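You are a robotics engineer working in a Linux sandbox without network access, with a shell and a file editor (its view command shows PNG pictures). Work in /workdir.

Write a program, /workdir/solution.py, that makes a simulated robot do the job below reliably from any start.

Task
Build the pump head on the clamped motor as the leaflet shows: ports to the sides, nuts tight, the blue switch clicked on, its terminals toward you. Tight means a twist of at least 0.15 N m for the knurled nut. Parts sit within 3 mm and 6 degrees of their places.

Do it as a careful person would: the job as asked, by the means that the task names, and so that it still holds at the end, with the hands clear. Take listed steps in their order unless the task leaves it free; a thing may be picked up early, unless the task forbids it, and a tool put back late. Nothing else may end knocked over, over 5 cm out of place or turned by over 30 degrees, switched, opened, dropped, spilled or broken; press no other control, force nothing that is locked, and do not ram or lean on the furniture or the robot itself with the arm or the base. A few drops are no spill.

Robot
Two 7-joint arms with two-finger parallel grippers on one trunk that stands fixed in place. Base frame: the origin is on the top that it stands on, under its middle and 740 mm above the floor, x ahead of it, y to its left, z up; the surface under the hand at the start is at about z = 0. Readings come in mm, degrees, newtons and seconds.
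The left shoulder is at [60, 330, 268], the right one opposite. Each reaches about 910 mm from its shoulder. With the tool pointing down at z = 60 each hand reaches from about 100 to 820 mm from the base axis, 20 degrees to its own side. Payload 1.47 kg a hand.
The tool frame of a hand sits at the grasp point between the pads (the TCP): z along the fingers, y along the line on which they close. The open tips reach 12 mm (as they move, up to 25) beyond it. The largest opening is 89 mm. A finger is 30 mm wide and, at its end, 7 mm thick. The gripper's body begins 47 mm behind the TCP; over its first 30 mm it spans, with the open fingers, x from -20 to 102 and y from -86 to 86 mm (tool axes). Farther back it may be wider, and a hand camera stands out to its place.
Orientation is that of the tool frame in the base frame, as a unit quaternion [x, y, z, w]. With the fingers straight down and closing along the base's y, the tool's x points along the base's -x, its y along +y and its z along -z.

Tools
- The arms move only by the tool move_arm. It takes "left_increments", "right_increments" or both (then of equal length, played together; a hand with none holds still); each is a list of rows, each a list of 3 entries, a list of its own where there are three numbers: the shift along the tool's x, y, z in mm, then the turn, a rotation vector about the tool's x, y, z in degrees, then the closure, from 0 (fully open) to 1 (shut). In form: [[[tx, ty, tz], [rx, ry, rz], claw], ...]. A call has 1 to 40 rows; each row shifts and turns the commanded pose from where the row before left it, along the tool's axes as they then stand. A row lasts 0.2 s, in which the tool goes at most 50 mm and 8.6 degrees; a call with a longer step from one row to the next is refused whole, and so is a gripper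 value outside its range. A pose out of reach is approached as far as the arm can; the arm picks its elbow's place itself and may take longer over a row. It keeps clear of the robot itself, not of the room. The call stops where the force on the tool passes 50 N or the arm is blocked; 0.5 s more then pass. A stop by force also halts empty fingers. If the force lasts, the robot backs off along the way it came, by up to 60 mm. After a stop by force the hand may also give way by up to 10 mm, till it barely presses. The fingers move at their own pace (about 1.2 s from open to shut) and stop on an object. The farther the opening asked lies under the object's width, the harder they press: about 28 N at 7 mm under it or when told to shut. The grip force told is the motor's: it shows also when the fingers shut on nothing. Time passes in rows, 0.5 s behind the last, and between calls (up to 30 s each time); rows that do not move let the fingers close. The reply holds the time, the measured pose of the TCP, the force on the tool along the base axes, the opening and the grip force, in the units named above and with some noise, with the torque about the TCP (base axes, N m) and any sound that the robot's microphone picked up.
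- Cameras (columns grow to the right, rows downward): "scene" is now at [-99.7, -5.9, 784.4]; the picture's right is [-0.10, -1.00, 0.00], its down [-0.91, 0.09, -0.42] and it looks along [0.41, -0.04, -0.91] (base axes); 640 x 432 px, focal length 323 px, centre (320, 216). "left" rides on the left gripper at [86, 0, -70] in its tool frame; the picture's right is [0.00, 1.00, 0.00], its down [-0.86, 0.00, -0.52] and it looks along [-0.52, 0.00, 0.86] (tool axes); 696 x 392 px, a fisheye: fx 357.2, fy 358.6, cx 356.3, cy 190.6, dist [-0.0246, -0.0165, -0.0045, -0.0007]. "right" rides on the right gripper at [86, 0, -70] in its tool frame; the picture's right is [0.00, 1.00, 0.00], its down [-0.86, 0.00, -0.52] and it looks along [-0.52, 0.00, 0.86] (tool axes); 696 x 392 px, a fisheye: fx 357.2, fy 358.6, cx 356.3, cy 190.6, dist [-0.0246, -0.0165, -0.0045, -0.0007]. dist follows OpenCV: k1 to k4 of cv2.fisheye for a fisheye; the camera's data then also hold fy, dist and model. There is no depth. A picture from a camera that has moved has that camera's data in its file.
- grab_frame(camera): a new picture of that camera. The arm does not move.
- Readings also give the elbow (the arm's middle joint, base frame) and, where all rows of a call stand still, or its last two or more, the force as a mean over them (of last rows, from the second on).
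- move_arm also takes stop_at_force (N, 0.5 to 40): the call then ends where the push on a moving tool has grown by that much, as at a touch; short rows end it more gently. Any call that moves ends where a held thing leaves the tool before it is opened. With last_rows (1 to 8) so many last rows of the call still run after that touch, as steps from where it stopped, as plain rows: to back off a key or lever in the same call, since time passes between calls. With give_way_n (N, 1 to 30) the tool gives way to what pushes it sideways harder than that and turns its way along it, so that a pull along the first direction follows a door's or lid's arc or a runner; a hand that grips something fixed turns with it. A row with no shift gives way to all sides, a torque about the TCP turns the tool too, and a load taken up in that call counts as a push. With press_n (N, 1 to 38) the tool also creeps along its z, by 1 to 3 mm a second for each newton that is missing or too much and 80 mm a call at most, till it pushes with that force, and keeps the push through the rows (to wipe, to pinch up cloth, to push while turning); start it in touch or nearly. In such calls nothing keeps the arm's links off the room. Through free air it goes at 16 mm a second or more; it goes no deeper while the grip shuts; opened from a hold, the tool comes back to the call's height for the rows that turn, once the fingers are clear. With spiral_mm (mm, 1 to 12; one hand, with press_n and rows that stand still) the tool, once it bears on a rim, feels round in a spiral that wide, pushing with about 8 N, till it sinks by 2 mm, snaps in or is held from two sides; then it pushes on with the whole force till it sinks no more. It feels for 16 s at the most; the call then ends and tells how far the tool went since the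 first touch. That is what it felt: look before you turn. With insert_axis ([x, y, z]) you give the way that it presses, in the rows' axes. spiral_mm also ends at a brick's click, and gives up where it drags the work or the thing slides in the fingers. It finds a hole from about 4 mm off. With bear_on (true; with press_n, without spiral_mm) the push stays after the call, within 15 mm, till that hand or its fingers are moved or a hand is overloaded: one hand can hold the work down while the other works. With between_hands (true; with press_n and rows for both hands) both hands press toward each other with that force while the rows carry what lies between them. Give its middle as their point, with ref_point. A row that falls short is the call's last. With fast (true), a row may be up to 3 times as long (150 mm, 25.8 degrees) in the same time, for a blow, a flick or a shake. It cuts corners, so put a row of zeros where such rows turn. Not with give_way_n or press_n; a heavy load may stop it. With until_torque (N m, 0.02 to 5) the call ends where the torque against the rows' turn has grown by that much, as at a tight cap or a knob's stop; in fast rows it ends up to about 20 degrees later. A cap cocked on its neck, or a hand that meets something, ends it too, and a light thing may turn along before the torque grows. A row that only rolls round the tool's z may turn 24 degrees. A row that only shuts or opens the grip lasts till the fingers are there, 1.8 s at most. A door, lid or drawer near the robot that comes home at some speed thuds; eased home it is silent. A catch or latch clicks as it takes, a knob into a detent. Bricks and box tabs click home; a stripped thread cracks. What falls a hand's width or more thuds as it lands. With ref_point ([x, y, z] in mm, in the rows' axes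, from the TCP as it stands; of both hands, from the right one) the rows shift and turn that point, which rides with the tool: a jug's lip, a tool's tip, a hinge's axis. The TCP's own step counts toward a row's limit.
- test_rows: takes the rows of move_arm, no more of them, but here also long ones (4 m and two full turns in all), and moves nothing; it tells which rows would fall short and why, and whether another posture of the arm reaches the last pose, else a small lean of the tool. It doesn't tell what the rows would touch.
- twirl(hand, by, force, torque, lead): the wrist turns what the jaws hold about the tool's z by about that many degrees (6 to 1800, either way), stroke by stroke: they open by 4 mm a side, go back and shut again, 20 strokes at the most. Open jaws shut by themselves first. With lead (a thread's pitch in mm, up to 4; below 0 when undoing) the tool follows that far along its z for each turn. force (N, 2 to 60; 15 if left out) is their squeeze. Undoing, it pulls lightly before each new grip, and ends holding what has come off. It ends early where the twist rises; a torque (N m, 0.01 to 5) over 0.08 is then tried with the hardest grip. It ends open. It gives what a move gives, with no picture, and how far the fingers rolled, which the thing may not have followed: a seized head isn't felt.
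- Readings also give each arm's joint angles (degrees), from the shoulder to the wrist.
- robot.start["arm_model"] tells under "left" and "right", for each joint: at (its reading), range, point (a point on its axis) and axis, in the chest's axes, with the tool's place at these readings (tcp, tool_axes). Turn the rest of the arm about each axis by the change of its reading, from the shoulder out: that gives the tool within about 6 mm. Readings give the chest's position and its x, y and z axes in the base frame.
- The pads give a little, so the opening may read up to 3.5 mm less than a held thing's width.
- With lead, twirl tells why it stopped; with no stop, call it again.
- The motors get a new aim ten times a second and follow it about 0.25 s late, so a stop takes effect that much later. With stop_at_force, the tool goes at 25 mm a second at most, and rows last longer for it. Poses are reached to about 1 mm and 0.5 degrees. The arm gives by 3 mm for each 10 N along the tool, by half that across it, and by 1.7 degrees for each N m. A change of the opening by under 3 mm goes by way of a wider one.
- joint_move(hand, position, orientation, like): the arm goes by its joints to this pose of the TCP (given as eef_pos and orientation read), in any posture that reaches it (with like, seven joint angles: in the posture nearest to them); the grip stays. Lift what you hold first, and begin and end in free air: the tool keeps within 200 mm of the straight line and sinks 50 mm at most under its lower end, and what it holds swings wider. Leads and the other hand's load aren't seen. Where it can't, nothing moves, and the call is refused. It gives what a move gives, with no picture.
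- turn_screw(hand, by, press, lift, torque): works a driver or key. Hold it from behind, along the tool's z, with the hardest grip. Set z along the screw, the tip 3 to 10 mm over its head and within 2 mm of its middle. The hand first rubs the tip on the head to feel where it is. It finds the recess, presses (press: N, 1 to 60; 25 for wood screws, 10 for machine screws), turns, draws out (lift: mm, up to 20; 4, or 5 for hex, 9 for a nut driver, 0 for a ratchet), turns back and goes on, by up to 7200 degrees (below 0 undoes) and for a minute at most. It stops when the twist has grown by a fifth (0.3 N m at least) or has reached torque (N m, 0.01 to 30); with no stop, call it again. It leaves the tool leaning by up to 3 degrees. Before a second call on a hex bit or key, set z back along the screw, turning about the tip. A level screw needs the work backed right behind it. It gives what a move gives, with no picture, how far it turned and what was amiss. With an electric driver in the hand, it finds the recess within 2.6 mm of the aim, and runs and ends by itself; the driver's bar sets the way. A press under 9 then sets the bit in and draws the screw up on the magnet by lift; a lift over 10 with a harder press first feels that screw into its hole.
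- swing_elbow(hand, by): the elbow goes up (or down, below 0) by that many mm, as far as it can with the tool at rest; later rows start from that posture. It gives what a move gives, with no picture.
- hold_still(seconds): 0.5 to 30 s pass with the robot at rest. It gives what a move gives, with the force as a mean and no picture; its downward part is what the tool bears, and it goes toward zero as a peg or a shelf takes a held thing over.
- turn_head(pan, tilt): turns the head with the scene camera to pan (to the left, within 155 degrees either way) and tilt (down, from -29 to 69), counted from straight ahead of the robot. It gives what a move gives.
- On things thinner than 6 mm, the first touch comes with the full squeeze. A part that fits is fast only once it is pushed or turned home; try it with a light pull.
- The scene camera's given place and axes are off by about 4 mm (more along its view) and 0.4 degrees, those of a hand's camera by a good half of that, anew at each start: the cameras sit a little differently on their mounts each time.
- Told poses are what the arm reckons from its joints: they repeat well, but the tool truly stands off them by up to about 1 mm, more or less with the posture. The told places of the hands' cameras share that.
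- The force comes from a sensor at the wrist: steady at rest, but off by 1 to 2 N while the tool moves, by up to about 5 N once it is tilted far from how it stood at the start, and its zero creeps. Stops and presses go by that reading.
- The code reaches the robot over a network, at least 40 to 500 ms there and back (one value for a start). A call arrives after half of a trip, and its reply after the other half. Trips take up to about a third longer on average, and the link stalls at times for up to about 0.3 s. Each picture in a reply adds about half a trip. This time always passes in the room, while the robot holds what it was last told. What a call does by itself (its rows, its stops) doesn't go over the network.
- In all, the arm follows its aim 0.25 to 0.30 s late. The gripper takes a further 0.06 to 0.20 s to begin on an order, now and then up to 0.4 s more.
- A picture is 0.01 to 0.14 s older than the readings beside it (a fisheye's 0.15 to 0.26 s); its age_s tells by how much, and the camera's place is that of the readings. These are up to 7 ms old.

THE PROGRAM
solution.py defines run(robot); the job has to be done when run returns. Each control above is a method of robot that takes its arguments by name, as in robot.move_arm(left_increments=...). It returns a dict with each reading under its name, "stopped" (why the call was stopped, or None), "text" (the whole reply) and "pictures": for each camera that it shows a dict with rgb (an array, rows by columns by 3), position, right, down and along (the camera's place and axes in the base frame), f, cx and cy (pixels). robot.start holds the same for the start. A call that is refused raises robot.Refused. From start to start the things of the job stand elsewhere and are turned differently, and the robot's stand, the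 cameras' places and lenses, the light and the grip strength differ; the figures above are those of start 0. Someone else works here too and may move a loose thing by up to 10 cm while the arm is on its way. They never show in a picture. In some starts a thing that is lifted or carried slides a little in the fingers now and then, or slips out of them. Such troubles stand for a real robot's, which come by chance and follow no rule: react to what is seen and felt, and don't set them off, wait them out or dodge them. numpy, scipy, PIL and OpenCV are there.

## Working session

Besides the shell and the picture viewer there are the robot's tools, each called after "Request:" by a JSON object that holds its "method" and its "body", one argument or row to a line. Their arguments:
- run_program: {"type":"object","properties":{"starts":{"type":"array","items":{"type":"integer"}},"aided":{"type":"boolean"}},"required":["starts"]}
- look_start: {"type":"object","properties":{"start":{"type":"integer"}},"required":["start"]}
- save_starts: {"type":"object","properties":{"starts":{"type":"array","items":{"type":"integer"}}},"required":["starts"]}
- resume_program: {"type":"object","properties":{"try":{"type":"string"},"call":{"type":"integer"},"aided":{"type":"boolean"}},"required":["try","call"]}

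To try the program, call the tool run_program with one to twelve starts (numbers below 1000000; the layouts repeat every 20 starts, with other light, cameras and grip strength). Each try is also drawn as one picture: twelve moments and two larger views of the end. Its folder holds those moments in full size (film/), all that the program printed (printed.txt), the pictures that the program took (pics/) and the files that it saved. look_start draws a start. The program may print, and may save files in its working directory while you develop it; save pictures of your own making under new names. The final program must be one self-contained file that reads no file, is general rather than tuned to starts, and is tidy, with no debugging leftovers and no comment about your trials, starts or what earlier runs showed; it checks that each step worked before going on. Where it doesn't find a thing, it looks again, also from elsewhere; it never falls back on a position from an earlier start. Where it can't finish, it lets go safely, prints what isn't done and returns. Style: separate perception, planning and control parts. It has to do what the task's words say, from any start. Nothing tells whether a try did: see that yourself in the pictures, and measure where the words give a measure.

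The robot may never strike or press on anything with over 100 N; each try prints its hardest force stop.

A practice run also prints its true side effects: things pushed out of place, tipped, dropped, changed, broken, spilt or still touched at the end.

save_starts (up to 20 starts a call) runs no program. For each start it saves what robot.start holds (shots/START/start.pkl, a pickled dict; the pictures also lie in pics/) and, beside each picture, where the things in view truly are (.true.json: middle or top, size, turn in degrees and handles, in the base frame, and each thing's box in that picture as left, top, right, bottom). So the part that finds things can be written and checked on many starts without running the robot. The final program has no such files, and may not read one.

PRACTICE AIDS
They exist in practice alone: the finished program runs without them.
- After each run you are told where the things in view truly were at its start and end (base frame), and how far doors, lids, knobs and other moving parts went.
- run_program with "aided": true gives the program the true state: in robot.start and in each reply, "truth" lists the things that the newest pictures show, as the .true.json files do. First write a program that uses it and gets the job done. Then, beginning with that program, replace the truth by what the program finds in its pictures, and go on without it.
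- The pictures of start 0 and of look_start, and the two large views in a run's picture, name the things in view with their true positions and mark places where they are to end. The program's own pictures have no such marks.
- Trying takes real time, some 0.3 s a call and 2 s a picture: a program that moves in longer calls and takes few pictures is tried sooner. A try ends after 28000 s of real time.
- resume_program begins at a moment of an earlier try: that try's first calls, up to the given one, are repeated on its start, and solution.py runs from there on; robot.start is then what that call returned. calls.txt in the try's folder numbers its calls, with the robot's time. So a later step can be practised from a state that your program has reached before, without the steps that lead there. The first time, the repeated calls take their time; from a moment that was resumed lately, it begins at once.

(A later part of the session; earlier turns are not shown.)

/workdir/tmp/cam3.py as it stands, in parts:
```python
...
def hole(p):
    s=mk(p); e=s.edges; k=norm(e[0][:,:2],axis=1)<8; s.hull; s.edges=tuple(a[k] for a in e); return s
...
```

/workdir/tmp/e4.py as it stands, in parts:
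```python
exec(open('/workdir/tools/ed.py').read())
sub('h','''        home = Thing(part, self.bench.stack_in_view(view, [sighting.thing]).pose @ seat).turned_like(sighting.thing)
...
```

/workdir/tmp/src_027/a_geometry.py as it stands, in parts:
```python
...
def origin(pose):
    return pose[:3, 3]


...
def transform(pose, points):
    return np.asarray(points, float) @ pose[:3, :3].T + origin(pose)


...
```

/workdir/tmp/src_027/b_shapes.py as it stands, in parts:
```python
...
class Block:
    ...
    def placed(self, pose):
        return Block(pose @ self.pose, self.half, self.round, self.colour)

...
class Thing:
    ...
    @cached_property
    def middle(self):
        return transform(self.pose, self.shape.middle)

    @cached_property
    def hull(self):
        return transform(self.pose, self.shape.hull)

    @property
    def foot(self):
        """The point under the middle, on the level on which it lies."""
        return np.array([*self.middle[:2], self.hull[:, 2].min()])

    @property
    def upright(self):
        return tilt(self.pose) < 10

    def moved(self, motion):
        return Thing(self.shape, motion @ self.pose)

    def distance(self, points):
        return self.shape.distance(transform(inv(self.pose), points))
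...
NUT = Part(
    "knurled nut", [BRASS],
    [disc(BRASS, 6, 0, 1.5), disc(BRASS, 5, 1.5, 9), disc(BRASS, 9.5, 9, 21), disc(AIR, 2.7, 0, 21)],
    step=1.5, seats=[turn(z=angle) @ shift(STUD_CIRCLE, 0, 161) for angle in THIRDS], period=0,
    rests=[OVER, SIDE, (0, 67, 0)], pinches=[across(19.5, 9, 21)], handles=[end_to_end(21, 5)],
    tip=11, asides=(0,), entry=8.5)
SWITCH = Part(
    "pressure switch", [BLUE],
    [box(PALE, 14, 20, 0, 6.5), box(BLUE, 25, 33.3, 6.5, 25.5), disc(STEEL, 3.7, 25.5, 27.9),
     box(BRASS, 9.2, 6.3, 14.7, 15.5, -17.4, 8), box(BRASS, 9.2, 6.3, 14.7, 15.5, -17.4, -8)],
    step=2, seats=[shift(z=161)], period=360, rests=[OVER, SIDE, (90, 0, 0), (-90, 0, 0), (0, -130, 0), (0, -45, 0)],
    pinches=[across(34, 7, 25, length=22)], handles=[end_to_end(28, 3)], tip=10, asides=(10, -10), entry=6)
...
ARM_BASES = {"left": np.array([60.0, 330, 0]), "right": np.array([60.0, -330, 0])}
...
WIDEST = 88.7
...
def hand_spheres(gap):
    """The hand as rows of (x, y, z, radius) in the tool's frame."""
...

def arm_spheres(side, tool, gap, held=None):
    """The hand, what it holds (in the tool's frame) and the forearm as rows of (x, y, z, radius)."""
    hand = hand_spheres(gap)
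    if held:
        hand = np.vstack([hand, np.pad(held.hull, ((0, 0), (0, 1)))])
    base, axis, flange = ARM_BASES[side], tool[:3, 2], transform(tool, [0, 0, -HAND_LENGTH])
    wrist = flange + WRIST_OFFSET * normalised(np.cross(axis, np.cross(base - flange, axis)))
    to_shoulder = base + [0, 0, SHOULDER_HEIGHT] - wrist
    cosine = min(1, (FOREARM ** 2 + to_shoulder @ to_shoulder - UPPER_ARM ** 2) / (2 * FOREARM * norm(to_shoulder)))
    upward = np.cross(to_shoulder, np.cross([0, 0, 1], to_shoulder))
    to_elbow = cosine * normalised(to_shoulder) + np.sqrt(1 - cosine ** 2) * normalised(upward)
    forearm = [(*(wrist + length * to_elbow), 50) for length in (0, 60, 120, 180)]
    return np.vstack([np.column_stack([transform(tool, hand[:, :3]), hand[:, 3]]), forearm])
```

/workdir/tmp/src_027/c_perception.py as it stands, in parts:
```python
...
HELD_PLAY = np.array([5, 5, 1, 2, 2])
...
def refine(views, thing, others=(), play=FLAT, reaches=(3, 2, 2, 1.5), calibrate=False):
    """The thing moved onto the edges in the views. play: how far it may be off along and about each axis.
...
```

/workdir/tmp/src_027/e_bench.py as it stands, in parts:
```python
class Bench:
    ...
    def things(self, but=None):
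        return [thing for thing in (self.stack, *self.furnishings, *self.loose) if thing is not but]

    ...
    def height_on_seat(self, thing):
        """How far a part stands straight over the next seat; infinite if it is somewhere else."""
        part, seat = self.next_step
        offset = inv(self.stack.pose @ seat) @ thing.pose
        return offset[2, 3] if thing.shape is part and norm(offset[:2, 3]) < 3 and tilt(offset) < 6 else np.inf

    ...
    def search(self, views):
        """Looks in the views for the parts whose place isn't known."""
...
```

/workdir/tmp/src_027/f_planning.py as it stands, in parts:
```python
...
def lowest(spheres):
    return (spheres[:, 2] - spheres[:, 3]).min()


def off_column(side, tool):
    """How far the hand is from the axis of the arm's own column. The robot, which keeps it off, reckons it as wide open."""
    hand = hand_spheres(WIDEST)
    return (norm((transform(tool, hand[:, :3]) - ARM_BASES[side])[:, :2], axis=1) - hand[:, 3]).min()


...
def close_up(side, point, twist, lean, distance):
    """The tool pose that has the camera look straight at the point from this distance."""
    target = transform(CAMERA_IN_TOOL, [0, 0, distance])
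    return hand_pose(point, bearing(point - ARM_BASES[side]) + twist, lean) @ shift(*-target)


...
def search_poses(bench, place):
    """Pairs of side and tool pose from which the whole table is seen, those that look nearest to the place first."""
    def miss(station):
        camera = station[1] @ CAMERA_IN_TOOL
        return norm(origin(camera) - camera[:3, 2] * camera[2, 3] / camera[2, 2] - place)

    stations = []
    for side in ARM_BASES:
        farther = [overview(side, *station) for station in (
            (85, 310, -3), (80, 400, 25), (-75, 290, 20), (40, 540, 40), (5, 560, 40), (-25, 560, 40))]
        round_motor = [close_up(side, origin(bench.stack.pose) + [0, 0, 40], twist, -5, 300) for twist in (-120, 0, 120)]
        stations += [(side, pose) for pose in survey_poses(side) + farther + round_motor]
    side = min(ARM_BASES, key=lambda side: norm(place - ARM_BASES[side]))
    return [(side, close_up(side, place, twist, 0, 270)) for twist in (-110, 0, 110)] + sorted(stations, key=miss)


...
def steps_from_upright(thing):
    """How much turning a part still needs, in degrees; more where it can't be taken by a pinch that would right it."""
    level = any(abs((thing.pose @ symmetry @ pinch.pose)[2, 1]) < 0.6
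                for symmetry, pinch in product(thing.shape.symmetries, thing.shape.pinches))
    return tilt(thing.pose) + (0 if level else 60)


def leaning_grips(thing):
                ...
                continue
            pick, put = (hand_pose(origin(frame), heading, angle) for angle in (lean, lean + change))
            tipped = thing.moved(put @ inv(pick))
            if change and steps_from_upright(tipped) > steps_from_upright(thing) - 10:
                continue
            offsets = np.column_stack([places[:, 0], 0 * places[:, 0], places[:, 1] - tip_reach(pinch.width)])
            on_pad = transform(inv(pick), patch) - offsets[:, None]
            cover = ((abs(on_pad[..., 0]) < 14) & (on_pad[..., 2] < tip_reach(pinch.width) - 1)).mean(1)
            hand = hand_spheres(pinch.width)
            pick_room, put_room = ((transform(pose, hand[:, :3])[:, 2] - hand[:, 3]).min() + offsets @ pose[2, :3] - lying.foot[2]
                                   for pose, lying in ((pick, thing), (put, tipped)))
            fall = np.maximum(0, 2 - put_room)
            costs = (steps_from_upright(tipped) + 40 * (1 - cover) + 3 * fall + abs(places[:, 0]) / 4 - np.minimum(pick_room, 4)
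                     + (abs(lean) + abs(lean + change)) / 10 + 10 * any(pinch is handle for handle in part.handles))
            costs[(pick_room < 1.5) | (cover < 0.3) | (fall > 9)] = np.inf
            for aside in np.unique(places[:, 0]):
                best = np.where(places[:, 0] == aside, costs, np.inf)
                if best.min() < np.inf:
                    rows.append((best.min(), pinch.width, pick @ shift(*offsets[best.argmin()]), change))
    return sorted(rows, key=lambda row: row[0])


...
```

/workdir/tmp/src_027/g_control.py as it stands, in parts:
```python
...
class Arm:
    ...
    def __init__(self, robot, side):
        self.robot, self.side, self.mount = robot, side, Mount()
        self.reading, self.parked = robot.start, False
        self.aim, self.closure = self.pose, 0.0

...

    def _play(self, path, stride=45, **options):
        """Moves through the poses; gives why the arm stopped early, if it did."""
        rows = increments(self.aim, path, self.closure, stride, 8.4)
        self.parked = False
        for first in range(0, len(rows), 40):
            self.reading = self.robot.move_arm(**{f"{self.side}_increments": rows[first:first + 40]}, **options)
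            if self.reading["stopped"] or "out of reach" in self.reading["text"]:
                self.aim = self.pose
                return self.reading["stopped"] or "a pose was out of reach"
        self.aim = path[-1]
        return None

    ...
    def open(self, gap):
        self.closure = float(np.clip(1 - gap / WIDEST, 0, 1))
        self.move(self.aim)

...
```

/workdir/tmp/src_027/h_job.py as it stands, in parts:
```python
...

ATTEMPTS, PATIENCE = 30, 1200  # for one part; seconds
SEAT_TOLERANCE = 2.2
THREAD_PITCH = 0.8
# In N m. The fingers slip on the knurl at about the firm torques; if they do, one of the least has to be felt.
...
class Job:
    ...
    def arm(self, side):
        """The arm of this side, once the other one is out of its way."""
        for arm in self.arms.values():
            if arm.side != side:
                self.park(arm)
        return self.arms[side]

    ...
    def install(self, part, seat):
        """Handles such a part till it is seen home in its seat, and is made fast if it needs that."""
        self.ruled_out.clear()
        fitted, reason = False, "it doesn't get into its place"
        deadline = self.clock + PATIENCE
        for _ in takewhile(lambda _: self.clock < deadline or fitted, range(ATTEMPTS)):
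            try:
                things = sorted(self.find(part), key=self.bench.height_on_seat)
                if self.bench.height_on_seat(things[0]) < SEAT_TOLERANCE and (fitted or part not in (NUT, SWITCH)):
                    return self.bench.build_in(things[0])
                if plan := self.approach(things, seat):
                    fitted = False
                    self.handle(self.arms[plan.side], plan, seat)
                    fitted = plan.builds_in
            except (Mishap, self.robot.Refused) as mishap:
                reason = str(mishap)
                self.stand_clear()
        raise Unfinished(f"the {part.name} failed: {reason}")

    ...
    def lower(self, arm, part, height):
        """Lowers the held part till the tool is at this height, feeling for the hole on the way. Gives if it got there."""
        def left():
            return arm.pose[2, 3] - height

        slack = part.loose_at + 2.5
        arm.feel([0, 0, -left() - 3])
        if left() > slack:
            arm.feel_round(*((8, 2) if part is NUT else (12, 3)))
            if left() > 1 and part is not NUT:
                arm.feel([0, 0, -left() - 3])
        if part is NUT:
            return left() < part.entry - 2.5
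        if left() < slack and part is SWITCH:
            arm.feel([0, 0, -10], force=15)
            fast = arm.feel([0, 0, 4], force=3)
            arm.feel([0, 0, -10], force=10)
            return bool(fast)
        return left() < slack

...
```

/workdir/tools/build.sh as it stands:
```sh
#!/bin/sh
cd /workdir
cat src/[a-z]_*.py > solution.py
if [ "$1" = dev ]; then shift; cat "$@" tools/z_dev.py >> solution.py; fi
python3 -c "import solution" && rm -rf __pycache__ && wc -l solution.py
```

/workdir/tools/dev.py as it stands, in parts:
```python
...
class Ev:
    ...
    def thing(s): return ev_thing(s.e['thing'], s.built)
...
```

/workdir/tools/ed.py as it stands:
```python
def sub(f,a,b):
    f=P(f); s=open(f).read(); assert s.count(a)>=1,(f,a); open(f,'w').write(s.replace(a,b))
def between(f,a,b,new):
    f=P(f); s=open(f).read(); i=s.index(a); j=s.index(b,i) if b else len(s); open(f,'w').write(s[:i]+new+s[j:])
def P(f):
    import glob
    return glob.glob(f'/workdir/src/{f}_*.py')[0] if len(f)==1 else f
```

```bash
cd /workdir; grep -E "on_seat (cam bearing|pressure switch) d" runs/02[367]*/log.txt | awk -F'[][]' '{split($2,a," "); if (a[3]>2.1) print}' | cut -c1-200; grep -h -m2 -B1 -A1 heard runs/027_start71/calls.txt | cut -c1-200; cat > tmp/e5.py <<'EOF'
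exec(open('/workdir/tools/ed.py').read())
sub('g','''        self.reading, self.parked = robot.start, False
''','''        self.reading, self.parked, self.last_sound = robot.start, False, ""
''')
sub('g','''**options)
            if self.reading["stopped"]''','''**options)
            self.last_sound = self.reading["text"].partition("heard:")[2].split("\\n")[0].strip() or self.last_sound
            if self.reading["stopped"]''')
sub('g','''    def _play(self''','''    @property
    def heard_click(self):
        """Whether a catch was heard to take, and nothing since."""
        return self.last_sound.endswith("snap")

    def _play(self''')
sub('h','            return bool(fast)\n','            return fast > 0 and arm.heard_click\n')
sub('h','                    fitted = plan.builds_in\n','                    fitted = plan.builds_in and (part is not SWITCH or self.arms[plan.side].heard_click)\n')
sub('h','SEAT_TOLERANCE = 2.2\n','SEAT_TOLERANCE, TOLERANCE_IF_FELT = 2.2, 3.5  # how high over its seat a part may seem\n')
sub('h','''                if self.bench.height_on_seat(things[0]) < SEAT_TOLERANCE and (fitted or part not in (NUT, SWITCH)):
''','''                home = self.bench.height_on_seat(things[0]) < (TOLERANCE_IF_FELT if fitted else SEAT_TOLERANCE)
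                if home and (fitted or part not in (NUT, SWITCH)):
''')
EOF
python3 tmp/e5.py; grep -h -o "heard: [a-z, ]*" runs/*/log.txt runs/*/printed.txt | sort | uniq -c
```

```text
runs/027_start71/log.txt: 149  268.1  on_seat cam bearing d [-0.2  0.9  3.6] r [-0.8  1.7  0. ] e 0.37 c 0.75 | TRUE [-0.8 -2.   0. ] yaw 1.0 tilt 0 z 106.0
runs/027_start71/log.txt: 602 1518.6  on_seat pressure switch d [ 1.  -0.5  2.8] r [0.2 0.7 0.3] e 0.18 c 0.75 | TRUE [-0.3 -2.  -0.9] yaw 0.0 tilt 0 z 161.0
runs/027_start71/log.txt: 624 1549.9  on_seat pressure switch d [ 0.9 -0.7  2.5] r [0.2 0.2 0.2] e 0.17 c 0.78 | TRUE [-0.3 -2.  -0.9] yaw 0.0 tilt 0 z 161.0
runs/027_start71/log.txt: 632 1558.1  on_seat pressure switch d [ 1.  -0.7  2.3] r [0.5 0.6 0.2] e 0.16 c 0.76 | TRUE [-0.3 -2.  -0.9] yaw 0.0 tilt 0 z 161.0
      1 heard: pop
      2 heard: snap
     42 heard: snap stopped in row 
      1 heard: thud
      2 heard: thud fingers rolled
      4 heard: thud stopped in row 
```

```bash
cd /workdir; grep CALIB runs/027_start71/log.txt; grep -h CALIB runs/02[367]*/log.txt | awk '{print $NF}' | sort | tr '\n' ' '; python3 - <<'EOF'
import glob,re,collections,numpy as np
np.set_printoptions(suppress=True,precision=1)
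for f in sorted(glob.glob('runs/02[367]*/log.txt')):
    S=collections.defaultdict(list); I=collections.defaultdict(list); side='l'
    for l in open(f):
        if m:=re.search(r'move_arm [\d. ]+ ([lr]) ',l): side=m[1]
        if m:=re.search(r' stack d \[(.*?)\]',l): S[side].append([*map(float,m[1].split())])
        if m:=re.search(r' identify .*TRUE \[(.*?)\]',l): I[side].append(np.hypot(*[*map(float,m[1].split())][:2]))
    print(f[5:16],*[f'{s} {np.median(S[s],0)} {np.median(I[s]):.1f}' for s in 'lr' if S[s]])
EOF
```

```text
  76  117.7 CALIB 7 [299.1  50.    0. ] yaw 0.1 tilt 0.0 [-0.1  2.5 -5.5] [-0.9 -0.2 -2. ] e 0.60
 114  172.0 CALIB 7 [300.8  52.    0. ] yaw -0.5 tilt 0.0 [ 1.7 -1.3  1.9] [-0.9 -0.6  2.6] e 0.59
0.54 0.55 0.56 0.56 0.57 0.57 0.57 0.57 0.58 0.58 0.58 0.58 0.58 0.58 0.58 0.58 0.58 0.59 0.59 0.59 0.59 0.59 0.59 0.59 0.59 0.59 0.59 0.59 0.59 0.59 0.59 0.59 0.59 0.59 0.59 0.60 0.60 0.60 0.60 0.60 0.60 0.60 0.60 0.60 0.60 0.61 0.61 0.61 0.61 0.61 0.61 0.61 0.61 0.62 0.62 0.62 0.62 0.62 023_start10 l [ 0.9 -0.1 -0.3] 0.3 r [0.  0.1 0.8] 1.1
023_start23 l [ 0.6 -0.8 -0.1] 0.7 r [-0.1  0.2  0.7] 0.6
023_start27 l [ 0.7  0.1 -0.6] 0.3 r [-0.2  0.2  0.2] 1.1
023_start28 l [ 0.6 -0.3  0.2] 0.5 r [-0.3  0.1  0.9] 1.0
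023_start31 l [-0.2 -0.9  0.2] 0.5 r [-0.1  0.2  0.7] 1.3
023_start32 l [-0.2 -0.8  0.2] 0.6 r [-0.2  0.2  0.7] 1.2
023_start36 l [0.9 1.1 0.2] 0.9 r [0.1 0.1 0.5] 1.5
023_start37 l [0.9 0.1 0.6] 0.6 r [-0.2  0.1  0.5] 1.8
023_start39 l [ 0.3  1.  -0.2] 0.3
026_start39 l [ 0.5  0.3 -0.1] 0.4 r [0.  0.1 0.6] 1.0
026_start40 l [ 0.9 -0.7  0.6] 0.7 r [0.  0.1 0.4] 1.3
026_start41 l [-1.2  0.5  0.1] 1.0
026_start44 l [-0.4  1.1  0.5] 0.5 r [-0.1  0.8  1.4] 1.4
026_start45 l [1.4 0.  0.2] 0.8 r [-0.1  0.2  0.4] 1.5
026_start46 l [-0.6 -1.3  0.6] 0.5 r [-0.2  0.2  0.6] 1.2
026_start49 l [ 1.2  0.8 -0.2] 0.7 r [-0.1 -0.1  0.5] 1.1
026_start53 l [-0.5 -0.2  0.3] 1.0 r [0.1 0.2 0.6] 1.3
026_start54 l [-0.7 -0.4 -0.5] 0.7 r [-0.2  0.2  0.6] 1.0
026_start55 l [ 0.2  0.8 -0.1] 0.5 r [-0.1 -0.1  0.7] 1.5
027_start53 l [-0.6 -0.2 -0.1] 0.9 r [-0.1  0.1  0.8] 1.2
027_start62 l [ 1.1 -0.5  0.3] 0.5 r [-0.6  0.2  0.7] 0.8
027_start63 l [-0.9  0.9 -0.1] 1.2 r [0.1 0.  0.6] 1.9
027_start67 l [-0.2 -1.  -0.2] 0.9 r [-0.1  0.1  0.3] 0.9
027_start68 l [ 0.2  1.4 -0.1] 0.7 r [0.2 0.2 0.2] 1.2
027_start70 l [0.4 0.4 0.2] 0.3 r [ 0.  -0.1  0.4] 1.3
027_start71 l [-1.3 -1.6 -0.6] 0.8 r [0.  0.1 0.9] 2.3
027_start72 l [ 1.1 -0.3 -0.1] 0.7 r [-0.2  0.2  0.6] 0.9
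027_start76 l [0.2 0.9 0. ] 0.4 r [-0.2 -0.1  0.5] 0.6
027_start78 l [-0.5 -0.2 -0.1] 0.4 r [0.2 0.1 0.6] 1.4
```

```bash
cd /workdir; tools/build.sh; python3 -m pyflakes solution.py 2>&1 | head; awk 'length>120 {n++; if (length>m) m=length} END {print n, m}' solution.py; awk 'length>120 {print FILENAME":"FNR": "$0}' src/*.py; python3 - <<'EOF'
import ast,re,collections
s=open('/workdir/solution.py').read(); t=ast.parse(s)
names=set()
for n in ast.walk(t):
    if isinstance(n,(ast.FunctionDef,ast.ClassDef)): names.add(n.name)
    if isinstance(n,ast.Name) and isinstance(n.ctx,ast.Store): names.add(n.id)
    if isinstance(n,ast.Attribute) and isinstance(n.ctx,ast.Store): names.add(n.attr)
    if isinstance(n,ast.alias): names.add(n.asname or n.name)
print([n for n in names if len(re.findall(r'\b'+n+r'\b',s))<2])
EOF
```

```text
1787 solution.py
python3.13: No module named pyflakes
12 130
src/d_finding.py:90:     """Of rival sightings of one part the one that explains the most. Upright is the usual way, which counts a little."""
src/d_finding.py:153:     fits = [refine([view], start, others, np.r_[HELD_PLAY, 10 * may_turn], reaches=(4, 3, 2, 2, 1.5)) for start in starts]
src/e_bench.py:69:             close = other is not thing and norm(other.middle - thing.middle) < other.shape.radius + thing.shape.radius + 40
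src/f_planning.py:60:     """How far the hand is from the axis of the arm's own column. The robot, which keeps it off, reckons it as wide open."""
src/f_planning.py:77:     """How awkward it is to come to this pose along the fingers or from above, and to move them between the gaps there."""
src/f_planning.py:135:     """The tool pose that has the camera high over the table, at this bearing (outward) and radius from the arm's base."""
src/f_planning.py:167:         round_motor = [close_up(side, origin(bench.stack.pose) + [0, 0, 40], twist, -5, 300) for twist in (-120, 0, 120)]
src/f_planning.py:262:             pick_room, put_room = ((transform(pose, hand[:, :3])[:, 2] - hand[:, 3]).min() + offsets @ pose[2, :3] - lying.foot[2]
src/f_planning.py:265:             costs = (steps_from_upright(tipped) + 40 * (1 - cover) + 3 * fall + abs(places[:, 0]) / 4 - np.minimum(pick_room, 4)
src/f_planning.py:282:     worth = 3 * np.minimum(low, 110) + 2 * np.minimum(high, 160) + np.minimum(to_edge, 200) - norm(spots - thing.foot, axis=1) / 2
src/h_job.py:99:         """The loose parts of this kind, the nearest first. While one is missing, looks from one station after another."""
src/h_job.py:254:         """Lowers the held part till the tool is at this height, feeling for the hole on the way. Gives if it got there."""
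['run']
```

```bash
cd /workdir; cat > tmp/e6.py <<'EOF'
exec(open('/workdir/tools/ed.py').read())
sub('d','"""Of rival sightings of one part the one that explains the most. Upright is the usual way, which counts a little."""','"""Of rival sightings of one part the one that explains the most. Being upright, as is usual, counts a little."""')
sub('d','''    fits = [refine([view], start, others, np.r_[HELD_PLAY, 10 * may_turn], reaches=(4, 3, 2, 2, 1.5)) for start in starts]
''','''    play = np.r_[HELD_PLAY, 10 * may_turn]
    fits = [refine([view], start, others, play, reaches=(4, 3, 2, 2, 1.5)) for start in starts]
''')
sub('e','''            close = other is not thing and norm(other.middle - thing.middle) < other.shape.radius + thing.shape.radius + 40
            if close and view''','''            close = norm(other.middle - thing.middle) < other.shape.radius + thing.shape.radius + 40
            if close and other is not thing and view''')
sub('f','''"""How far the hand is from the axis of the arm's own column. The robot, which keeps it off, reckons it as wide open."""''','''"""How far the hand is from the axis of the arm's own column; wide open, as the robot reckons it."""''')
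sub('f','"""How awkward it is to come to this pose along the fingers or from above, and to move them between the gaps there."""','"""How awkward it is to come to this pose along the fingers or from above, and to work them between the gaps."""')
sub('f','''"""The tool pose that has the camera high over the table, at this bearing (outward) and radius from the arm's base."""''','''"""The tool pose with the camera high over the table, at this bearing (outward) and radius from the arm's base."""''')
sub('f','''        round_motor = [close_up(side, origin(bench.stack.pose) + [0, 0, 40], twist, -5, 300) for twist in (-120, 0, 120)]
''','''        round_motor = [close_up(side, motor, twist, -5, 300) for twist in (-120, 0, 120)]
''')
sub('f','''    stations = []
    for side in ARM_BASES:''','''    stations, motor = [], transform(bench.stack.pose, [0, 0, 40])
    for side in ARM_BASES:''')
between('f','            hand = hand_spheres(pinch.width)\n','            costs[(pick_room','''            pick_room, put_room = (lowest(placed(hand_spheres(pinch.width), pose)) + offsets @ pose[2, :3] - level
                                   for pose, level in ((pick, thing.foot[2]), (put, tipped.foot[2])))
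            fall = np.maximum(0, 2 - put_room)
            costs = (steps_from_upright(tipped) + 40 * (1 - cover) + 3 * fall - np.minimum(pick_room, 4)
                     + abs(places[:, 0]) / 4 + (abs(lean) + abs(lean + change)) / 10
                     + 10 * any(pinch is handle for handle in part.handles))
''')
sub('b','''def arm_spheres(''','''def placed(spheres, pose):
    return np.column_stack([transform(pose, spheres[:, :3]), spheres[:, 3]])


def arm_spheres(''')
sub('b','np.vstack([np.column_stack([transform(tool, hand[:, :3]), hand[:, 3]]), forearm])','np.vstack([placed(hand, tool), forearm])')
sub('f','''    hand = hand_spheres(WIDEST)
    return (norm((transform(tool, hand[:, :3]) - ARM_BASES[side])[:, :2], axis=1) - hand[:, 3]).min()''','''    hand = placed(hand_spheres(WIDEST), tool)
    return (norm(hand[:, :2] - ARM_BASES[side][:2], axis=1) - hand[:, 3]).min()''')
sub('f','''    worth = 3 * np.minimum(low, 110) + 2 * np.minimum(high, 160) + np.minimum(to_edge, 200) - norm(spots - thing.foot, axis=1) / 2
''','''    room = 3 * np.minimum(low, 110) + 2 * np.minimum(high, 160) + np.minimum(to_edge, 200)
    worth = room - norm(spots - thing.foot, axis=1) / 2
''')
sub('h','"""The loose parts of this kind, the nearest first. While one is missing, looks from one station after another."""','"""The loose parts of this kind, the nearest first. While one is missing, looks from station after station."""')
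sub('h','"""Lowers the held part till the tool is at this height, feeling for the hole on the way. Gives if it got there."""','"""Lowers the held part till the tool is at this height, feeling for the hole. Gives whether it got there."""')
sub('h','ATTEMPTS, PATIENCE = 30, 1200  # for one part; seconds\n','ATTEMPTS, PATIENCE = 30, 1200  # how often one part is taken up, and for how many seconds\n')
import glob
for f in sorted(glob.glob('/workdir/src/*.py')):
    s=open(f).read().strip('\n')
    open(f,'w').write(s+('\n' if 'h_job' in f else '\n\n\n'))
EOF
python3 tmp/e6.py; tools/build.sh; awk 'length>120 {print FILENAME":"FNR": "$0}' src/*.py; OMP_NUM_THREADS=1 python3 tools/t_plan.py 0 | head -8; tools/build.sh dev; rm -rf tmp/src_028; cp -r src tmp/src_028
```

```text
1791 solution.py
== 0 [200.   0.   0.] 12 views 7 views 7 22s
   cam bearing [101. -18.   6.] r REGRASP [ 313 -119   10]>[331 -79  10] 2.2s routes 20 11 0.2s
   cam bearing [ 313. -118.    6.] r [ 333 -111    0]>[349  -7   0] 0.3s routes 14 21 0.3s
   drive housing [201. 142.  12.] l [242  76   0]>[363  38   0] 0.5s routes 15 11 0.2s
   diaphragm [167. 273.   6.] l REGRASP [120  16  20]>[273  79  20] 1.2s routes 11 24 0.0s
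   diaphragm [323. 426.   6.] l [283  21   0]>[363  38   0] 0.3s routes 7 19 0.1s
   valve plate [316. 271.   6.] l [263   2   0]>[363  38   0] 0.7s routes 9 13 0.1s
   check valve [ 302. -425.    9.] r [261 -76   0]>[354 -69   0] 1.2s routes 15 20 0.2s
1883 solution.py
```

Request:
{"method": "run_program", "body": {
  "starts": [200,201,204,205,206,208,209,213,214,215,217,219],
  "aided": true
}}

```text
start 200: the program ran to its end; ended at 1499 s after 600 calls; force stops 0; side effects: none; picture: runs/028_start200/film.png
truly, at the start (base frame, mm): cam bearing middle [101.0, -18.0, 6.0], turned 143.0 degrees; drive housing middle [204.0, 135.0, 12.0], turned -158.0 degrees; pump diaphragm middle [173.0, 268.0, 6.0], turned -128.0 degrees; valve plate middle [310.0, 276.0, 6.0], turned 47.0 degrees; check valve middle [302.0, -425.0, 9.0], turned 67.0 degrees; check valve middle [225.0, -105.0, 9.0], turned 86.0 degrees; check valve middle [317.0, -191.0, 9.0], turned -58.0 degrees; head cover middle [200.0, -203.0, 12.0], turned -49.0 degrees; knurled nut middle [397.0, -333.0, 11.0], turned -174.0 degrees; knurled nut middle [237.0, -356.0, 11.0], turned -78.0 degrees; knurled nut middle [428.0, -249.0, 11.0], turned -178.0 degrees; pressure switch middle [332.0, 74.0, 13.0], turned 25.0 degrees; leaflet middle [512.0, 3.0, 133.0], turned -98.0 degrees
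truly, at the end (base frame, mm): drive housing middle [197.0, -6.0, 116.0], turned 150.0 degrees; pump diaphragm middle [208.0, 1.0, 125.0], turned -90.0 degrees; valve plate middle [197.0, 7.0, 137.0], turned 30.0 degrees; head cover middle [208.0, 0.0, 155.0], turned -90.0 degrees; knurled nut middle [182.0, 30.0, 171.0], turned -128.0 degrees; knurled nut middle [183.0, -30.0, 171.0], turned 50.0 degrees; knurled nut middle [235.0, 0.0, 171.0], turned -127.0 degrees; pressure switch middle [196.0, 0.0, 174.0], turned -90.0 degrees; diaphragms carton middle [590.0, 480.0, 40.0], turned -87.0 degrees; check valves carton middle [600.0, -500.0, 30.0], turned -94.0 degrees
The pump head is built.

start 201: the program ran to its end; ended at 1523 s after 714 calls; force stops 0; side effects: none; picture: runs/028_start201/film.png
truly, at the start (base frame, mm): cam bearing middle [197.0, 170.0, 6.0], turned -38.0 degrees; drive housing middle [217.0, 290.0, 12.0], turned -9.0 degrees; pump diaphragm middle [406.0, 257.0, 6.0], turned 77.0 degrees; valve plate middle [268.0, 401.0, 6.0], turned 125.0 degrees; check valve middle [440.0, 80.0, 9.0], turned 68.0 degrees; check valve middle [121.0, -82.0, 9.0], turned -45.0 degrees; check valve middle [445.0, 6.0, 9.0], turned 16.0 degrees; head cover middle [167.0, 52.0, 12.0], turned -103.0 degrees; knurled nut middle [316.0, -179.0, 11.0], turned -24.0 degrees; knurled nut middle [75.0, -207.0, 11.0], turned -94.0 degrees; knurled nut middle [271.0, -66.0, 11.0], turned 89.0 degrees; pressure switch middle [243.0, -208.0, 13.0], turned 12.0 degrees; leaflet middle [583.0, 147.0, 133.0], turned -92.0 degrees
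truly, at the end (base frame, mm): drive housing middle [296.0, 157.0, 116.0], turned 30.0 degrees; pump diaphragm middle [296.0, 157.0, 125.0], turned 30.0 degrees; valve plate middle [295.0, 157.0, 137.0], turned 30.0 degrees; head cover middle [307.0, 151.0, 155.0], turned -90.0 degrees; knurled nut middle [335.0, 150.0, 171.0], turned -15.0 degrees; knurled nut middle [282.0, 120.0, 171.0], turned -112.0 degrees; knurled nut middle [282.0, 180.0, 171.0], turned 0.0 degrees; pressure switch middle [295.0, 151.0, 174.0], turned -91.0 degrees; leaflet middle [583.0, 147.0, 133.0], turned -92.0 degrees
The pump head is built.

start 204: the program ran to its end; ended at 1365 s after 566 calls; force stops 0; side effects: none; picture: runs/028_start204/film.png
truly, at the start (base frame, mm): cam bearing middle [401.0, 66.0, 6.0], turned -123.0 degrees; drive housing middle [299.0, 303.0, 12.0], turned 141.0 degrees; pump diaphragm middle [49.0, 213.0, 6.0], turned 121.0 degrees; valve plate middle [302.0, 523.0, 6.0], turned -125.0 degrees; check valve middle [412.0, 11.0, 9.0], turned -38.0 degrees; check valve middle [370.0, -243.0, 9.0], turned -17.0 degrees; check valve middle [402.0, -185.0, 9.0], turned 104.0 degrees; head cover middle [294.0, -151.0, 12.0], turned -35.0 degrees; knurled nut middle [32.0, -130.0, 11.0], turned -179.0 degrees; knurled nut middle [53.0, -87.0, 11.0], turned -143.0 degrees; knurled nut middle [277.0, 54.0, 11.0], turned 72.0 degrees; pressure switch middle [125.0, -123.0, 13.0], turned -107.0 degrees; leaflet middle [563.0, 161.0, 133.0], turned -84.0 degrees
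truly, at the end (base frame, mm): drive housing middle [246.0, 144.0, 116.0], turned 150.0 degrees; pump diaphragm middle [246.0, 144.0, 125.0], turned 150.0 degrees; valve plate middle [246.0, 144.0, 137.0], turned 150.0 degrees; head cover middle [257.0, 150.0, 155.0], turned -90.0 degrees; knurled nut middle [232.0, 120.0, 171.0], turned -162.0 degrees; knurled nut middle [232.0, 180.0, 171.0], turned -67.0 degrees; knurled nut middle [285.0, 150.0, 171.0], turned -132.0 degrees; pressure switch middle [245.0, 150.0, 174.0], turned -90.0 degrees; leaflet middle [563.0, 161.0, 133.0], turned -84.0 degrees; check valves carton middle [650.0, -350.0, 30.0], turned -94.0 degrees
The pump head is built.

start 205: the program ran to its end; ended at 1264 s after 541 calls; force stops 0; side effects: none; picture: runs/028_start205/film.png
truly, at the start (base frame, mm): cam bearing middle [319.0, -155.0, 6.0], turned 66.0 degrees; drive housing middle [211.0, 63.0, 12.0], turned -48.0 degrees; pump diaphragm middle [367.0, 222.0, 6.0], turned 142.0 degrees; valve plate middle [509.0, 217.0, 6.0], turned 136.0 degrees; check valve middle [303.0, 78.0, 9.0], turned -85.0 degrees; check valve middle [184.0, -312.0, 9.0], turned -82.0 degrees; check valve middle [287.0, -202.0, 9.0], turned 28.0 degrees; head cover middle [398.0, -453.0, 12.0], turned -80.0 degrees; knurled nut middle [113.0, -95.0, 11.0], turned -157.0 degrees; knurled nut middle [197.0, -184.0, 11.0], turned 110.0 degrees; knurled nut middle [470.0, -282.0, 11.0], turned -58.0 degrees; pressure switch middle [265.0, -508.0, 13.0], turned -57.0 degrees; leaflet middle [623.0, -102.0, 133.0], turned -94.0 degrees
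truly, at the end (base frame, mm): drive housing middle [307.0, -50.0, 116.0], turned -90.0 degrees; pump diaphragm middle [296.0, -56.0, 125.0], turned 150.0 degrees; valve plate middle [296.0, -56.0, 137.0], turned 150.0 degrees; head cover middle [308.0, -49.0, 155.0], turned -90.0 degrees; knurled nut middle [283.0, -20.0, 171.0], turned 159.0 degrees; knurled nut middle [335.0, -50.0, 171.0], turned 115.0 degrees; knurled nut middle [283.0, -80.0, 171.0], turned -46.0 degrees; pressure switch middle [296.0, -49.0, 174.0], turned -90.0 degrees
The pump head is built.

start 206: the program ran to its end; ended at 1463 s after 622 calls; force stops 0; side effects: none; picture: runs/028_start206/film.png
truly, at the start (base frame, mm): cam bearing middle [165.0, 11.0, 6.0], turned 177.0 degrees; drive housing middle [232.0, 321.0, 12.0], turned 45.0 degrees; pump diaphragm middle [394.0, 187.0, 6.0], turned 129.0 degrees; valve plate middle [409.0, 362.0, 6.0], turned -66.0 degrees; check valve middle [242.0, -105.0, 9.0], turned -137.0 degrees; check valve middle [299.0, 166.0, 9.0], turned 84.0 degrees; check valve middle [315.0, -53.0, 9.0], turned 6.0 degrees; head cover middle [501.0, -156.0, 12.0], turned -6.0 degrees; knurled nut middle [254.0, -228.0, 11.0], turned -6.0 degrees; knurled nut middle [366.0, -73.0, 11.0], turned -87.0 degrees; knurled nut middle [281.0, -144.0, 11.0], turned -54.0 degrees; pressure switch middle [108.0, -122.0, 13.0], turned 156.0 degrees; leaflet middle [591.0, 130.0, 133.0], turned -93.0 degrees
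truly, at the end (base frame, mm): drive housing middle [308.0, 50.0, 116.0], turned -90.0 degrees; pump diaphragm middle [296.0, 44.0, 125.0], turned 150.0 degrees; valve plate middle [307.0, 50.0, 137.0], turned -90.0 degrees; head cover middle [308.0, 51.0, 155.0], turned -90.0 degrees; knurled nut middle [282.0, 20.0, 171.0], turned 6.0 degrees; knurled nut middle [335.0, 50.0, 171.0], turned -33.0 degrees; knurled nut middle [282.0, 80.0, 171.0], turned -64.0 degrees; pressure switch middle [295.0, 51.0, 174.0], turned -90.0 degrees
The pump head is built.

start 208: the program ran to its end; ended at 1569 s after 587 calls; force stops 0; side effects: none; picture: runs/028_start208/film.png
truly, at the start (base frame, mm): cam bearing middle [300.0, 28.0, 6.0], turned 70.0 degrees; drive housing middle [254.0, 301.0, 12.0], turned -67.0 degrees; pump diaphragm middle [247.0, 429.0, 6.0], turned -31.0 degrees; valve plate middle [67.0, 153.0, 6.0], turned -112.0 degrees; check valve middle [91.0, -123.0, 9.0], turned -2.0 degrees; check valve middle [348.0, 102.0, 9.0], turned -32.0 degrees; check valve middle [281.0, -134.0, 9.0], turned 42.0 degrees; head cover middle [118.0, 13.0, 12.0], turned 66.0 degrees; knurled nut middle [197.0, -38.0, 11.0], turned 163.0 degrees; knurled nut middle [216.0, -198.0, 11.0], turned 84.0 degrees; knurled nut middle [328.0, -97.0, 11.0], turned 154.0 degrees; pressure switch middle [422.0, -153.0, 13.0], turned 66.0 degrees; leaflet middle [561.0, 217.0, 133.0], turned -89.0 degrees
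truly, at the end (base frame, mm): drive housing middle [258.0, 151.0, 116.0], turned -90.0 degrees; pump diaphragm middle [258.0, 151.0, 125.0], turned -90.0 degrees; valve plate middle [246.0, 157.0, 137.0], turned 30.0 degrees; head cover middle [258.0, 150.0, 155.0], turned -90.0 degrees; knurled nut middle [285.0, 150.0, 171.0], turned -168.0 degrees; knurled nut middle [232.0, 120.0, 171.0], turned 88.0 degrees; knurled nut middle [232.0, 180.0, 171.0], turned 162.0 degrees; pressure switch middle [246.0, 150.0, 174.0], turned -90.0 degrees; leaflet middle [561.0, 217.0, 133.0], turned -89.0 degrees; check valves carton middle [650.0, -350.0, 30.0], turned -94.0 degrees
The pump head is built.

start 209: the program ran to its end; ended at 1437 s after 586 calls; force stops 0; side effects: none; picture: runs/028_start209/film.png
truly, at the start (base frame, mm): cam bearing middle [462.0, 162.0, 6.0], turned -123.0 degrees; drive housing middle [445.0, 5.0, 12.0], turned -53.0 degrees; pump diaphragm middle [205.0, 129.0, 6.0], turned -178.0 degrees; valve plate middle [265.0, 309.0, 6.0], turned -40.0 degrees; check valve middle [38.0, -227.0, 9.0], turned -77.0 degrees; check valve middle [407.0, -308.0, 9.0], turned 56.0 degrees; check valve middle [189.0, -434.0, 9.0], turned 179.0 degrees; head cover middle [98.0, -141.0, 12.0], turned 25.0 degrees; knurled nut middle [364.0, -282.0, 11.0], turned -35.0 degrees; knurled nut middle [386.0, -174.0, 11.0], turned -32.0 degrees; knurled nut middle [208.0, -293.0, 11.0], turned -40.0 degrees; pressure switch middle [311.0, -199.0, 13.0], turned -105.0 degrees; leaflet middle [611.0, 28.0, 133.0], turned -89.0 degrees
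truly, at the end (base frame, mm): drive housing middle [307.0, -50.0, 116.0], turned -90.0 degrees; pump diaphragm middle [296.0, -57.0, 125.0], turned 150.0 degrees; valve plate middle [308.0, -49.0, 137.0], turned -90.0 degrees; head cover middle [307.0, -51.0, 155.0], turned -90.0 degrees; knurled nut middle [282.0, -20.0, 171.0], turned -17.0 degrees; knurled nut middle [335.0, -50.0, 171.0], turned -12.0 degrees; knurled nut middle [282.0, -80.0, 171.0], turned -103.0 degrees; pressure switch middle [295.0, -51.0, 174.0], turned -90.0 degrees
The pump head is built.

start 213: the program ran to its end; ended at 1313 s after 576 calls; force stops 0; side effects: none; picture: runs/028_start213/film.png
truly, at the start (base frame, mm): cam bearing middle [310.0, 144.0, 6.0], turned 81.0 degrees; drive housing middle [108.0, 187.0, 12.0], turned -166.0 degrees; pump diaphragm middle [230.0, 184.0, 6.0], turned -107.0 degrees; valve plate middle [477.0, 199.0, 6.0], turned 5.0 degrees; check valve middle [298.0, -406.0, 9.0], turned 115.0 degrees; check valve middle [411.0, -118.0, 9.0], turned 123.0 degrees; check valve middle [241.0, -314.0, 9.0], turned 38.0 degrees; head cover middle [180.0, -76.0, 12.0], turned -51.0 degrees; knurled nut middle [336.0, -408.0, 11.0], turned 9.0 degrees; knurled nut middle [414.0, 1.0, 11.0], turned 136.0 degrees; knurled nut middle [158.0, -359.0, 11.0], turned 31.0 degrees; pressure switch middle [343.0, -153.0, 13.0], turned 56.0 degrees; leaflet middle [599.0, -87.0, 133.0], turned -87.0 degrees
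truly, at the end (base frame, mm): drive housing middle [308.0, 0.0, 116.0], turned -90.0 degrees; pump diaphragm middle [307.0, 0.0, 125.0], turned -90.0 degrees; valve plate middle [295.0, 7.0, 137.0], turned 30.0 degrees; check valve middle [307.0, -13.0, 144.0], turned -155.0 degrees; check valve middle [285.0, 0.0, 144.0], turned 154.0 degrees; check valve middle [307.0, 13.0, 144.0], turned 31.0 degrees; head cover middle [308.0, 1.0, 155.0], turned -90.0 degrees; knurled nut middle [282.0, 30.0, 171.0], turned 59.0 degrees; knurled nut middle [335.0, 0.0, 171.0], turned 142.0 degrees; knurled nut middle [283.0, -30.0, 171.0], turned 138.0 degrees; pressure switch middle [296.0, 1.0, 174.0], turned -90.0 degrees
The pump head is built.

start 214: the program ran to its end; ended at 1633 s after 691 calls; force stops 0; side effects: none; picture: runs/028_start214/film.png
truly, at the start (base frame, mm): cam bearing middle [380.0, 283.0, 6.0], turned -102.0 degrees; drive housing middle [334.0, 182.0, 12.0], turned -167.0 degrees; pump diaphragm middle [148.0, 172.0, 6.0], turned 176.0 degrees; valve plate middle [371.0, 362.0, 6.0], turned -178.0 degrees; check valve middle [377.0, -404.0, 9.0], turned 46.0 degrees; check valve middle [458.0, -169.0, 9.0], turned 164.0 degrees; check valve middle [292.0, -204.0, 9.0], turned 179.0 degrees; head cover middle [124.0, -84.0, 12.0], turned -8.0 degrees; knurled nut middle [139.0, -266.0, 11.0], turned 147.0 degrees; knurled nut middle [433.0, -331.0, 11.0], turned 133.0 degrees; knurled nut middle [416.0, 4.0, 11.0], turned 61.0 degrees; pressure switch middle [260.0, -129.0, 13.0], turned 177.0 degrees; leaflet middle [592.0, 42.0, 133.0], turned -87.0 degrees
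truly, at the end (base frame, mm): drive housing middle [296.0, 43.0, 116.0], turned 150.0 degrees; pump diaphragm middle [296.0, 43.0, 125.0], turned 150.0 degrees; valve plate middle [296.0, 43.0, 137.0], turned 150.0 degrees; head cover middle [308.0, 50.0, 155.0], turned -90.0 degrees; knurled nut middle [282.0, 20.0, 171.0], turned 18.0 degrees; knurled nut middle [282.0, 80.0, 171.0], turned 169.0 degrees; knurled nut middle [335.0, 50.0, 171.0], turned 82.0 degrees; pressure switch middle [295.0, 50.0, 174.0], turned -91.0 degrees
The pump head is built.

start 215: the program ran to its end; ended at 1424 s after 631 calls; force stops 0; side effects: none; picture: runs/028_start215/film.png
truly, at the start (base frame, mm): cam bearing middle [122.0, 215.0, 6.0], turned 6.0 degrees; drive housing middle [103.0, -88.0, 12.0], turned -107.0 degrees; pump diaphragm middle [391.0, 71.0, 6.0], turned -152.0 degrees; valve plate middle [361.0, 243.0, 6.0], turned -17.0 degrees; check valve middle [434.0, -361.0, 9.0], turned 45.0 degrees; check valve middle [344.0, -107.0, 9.0], turned -1.0 degrees; check valve middle [316.0, -369.0, 9.0], turned -179.0 degrees; head cover middle [312.0, -228.0, 12.0], turned -101.0 degrees; knurled nut middle [78.0, -432.0, 11.0], turned -162.0 degrees; knurled nut middle [77.0, -225.0, 11.0], turned -172.0 degrees; knurled nut middle [390.0, -299.0, 11.0], turned 100.0 degrees; pressure switch middle [371.0, -510.0, 13.0], turned -98.0 degrees; leaflet middle [571.0, -127.0, 133.0], turned -88.0 degrees
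truly, at the end (base frame, mm): drive housing middle [258.0, -100.0, 116.0], turned -90.0 degrees; pump diaphragm middle [247.0, -107.0, 125.0], turned 150.0 degrees; valve plate middle [257.0, -99.0, 137.0], turned -90.0 degrees; check valve middle [257.0, -86.0, 144.0], turned 119.0 degrees; check valve middle [257.0, -112.0, 144.0], turned -116.0 degrees; head cover middle [258.0, -100.0, 155.0], turned -90.0 degrees; knurled nut middle [233.0, -130.0, 171.0], turned -126.0 degrees; knurled nut middle [233.0, -70.0, 171.0], turned 76.0 degrees; knurled nut middle [285.0, -100.0, 171.0], turned 117.0 degrees; pressure switch middle [246.0, -100.0, 174.0], turned -90.0 degrees; diaphragms carton middle [640.0, 380.0, 40.0], turned -87.0 degrees; leaflet middle [571.0, -127.0, 133.0], turned -88.0 degrees
The pump head is built.

start 217: the program ran to its end; ended at 1514 s after 631 calls; force stops 0; side effects: none; picture: runs/028_start217/film.png
truly, at the start (base frame, mm): cam bearing middle [290.0, -159.0, 6.0], turned 124.0 degrees; drive housing middle [269.0, 260.0, 12.0], turned -46.0 degrees; pump diaphragm middle [184.0, -38.0, 6.0], turned 117.0 degrees; valve plate middle [443.0, 332.0, 6.0], turned 118.0 degrees; check valve middle [395.0, -146.0, 9.0], turned 145.0 degrees; check valve middle [466.0, -78.0, 9.0], turned -20.0 degrees; check valve middle [322.0, -375.0, 9.0], turned -93.0 degrees; head cover middle [194.0, -413.0, 12.0], turned -2.0 degrees; knurled nut middle [443.0, -227.0, 11.0], turned -109.0 degrees; knurled nut middle [232.0, -234.0, 11.0], turned 17.0 degrees; knurled nut middle [369.0, -264.0, 11.0], turned -99.0 degrees; pressure switch middle [429.0, -23.0, 13.0], turned -23.0 degrees; leaflet middle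 [611.0, -3.0, 133.0], turned -91.0 degrees
truly, at the end (base frame, mm): drive housing middle [308.0, 1.0, 116.0], turned -90.0 degrees; pump diaphragm middle [296.0, -6.0, 125.0], turned 150.0 degrees; valve plate middle [296.0, 7.0, 137.0], turned 30.0 degrees; head cover middle [308.0, 0.0, 155.0], turned -90.0 degrees; knurled nut middle [282.0, 30.0, 171.0], turned -91.0 degrees; knurled nut middle [335.0, 0.0, 171.0], turned 46.0 degrees; knurled nut middle [283.0, -30.0, 171.0], turned -82.0 degrees; pressure switch middle [296.0, 0.0, 174.0], turned -90.0 degrees
The pump head is built.

start 219: the program ran to its end; ended at 1336 s after 588 calls; force stops 0; side effects: none; picture: runs/028_start219/film.png
truly, at the start (base frame, mm): cam bearing middle [187.0, 128.0, 6.0], turned -45.0 degrees; drive housing middle [382.0, 99.0, 12.0], turned 146.0 degrees; pump diaphragm middle [110.0, 197.0, 6.0], turned -87.0 degrees; valve plate middle [349.0, 321.0, 6.0], turned -65.0 degrees; check valve middle [264.0, 2.0, 9.0], turned -36.0 degrees; check valve middle [446.0, -23.0, 9.0], turned -23.0 degrees; check valve middle [365.0, -310.0, 9.0], turned 39.0 degrees; head cover middle [328.0, -109.0, 12.0], turned -143.0 degrees; knurled nut middle [235.0, -248.0, 11.0], turned -23.0 degrees; knurled nut middle [472.0, -169.0, 11.0], turned -123.0 degrees; knurled nut middle [376.0, 5.0, 11.0], turned -3.0 degrees; pressure switch middle [358.0, -235.0, 13.0], turned 134.0 degrees; leaflet middle [600.0, 101.0, 133.0], turned -82.0 degrees
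truly, at the end (base frame, mm): drive housing middle [296.0, 93.0, 116.0], turned 150.0 degrees; pump diaphragm middle [308.0, 100.0, 125.0], turned -90.0 degrees; valve plate middle [308.0, 100.0, 137.0], turned -90.0 degrees; head cover middle [308.0, 99.0, 155.0], turned -90.0 degrees; knurled nut middle [282.0, 70.0, 171.0], turned -71.0 degrees; knurled nut middle [282.0, 130.0, 171.0], turned -103.0 degrees; knurled nut middle [335.0, 100.0, 171.0], turned -9.0 degrees; pressure switch middle [295.0, 99.0, 174.0], turned -89.0 degrees
The pump head is built.
```

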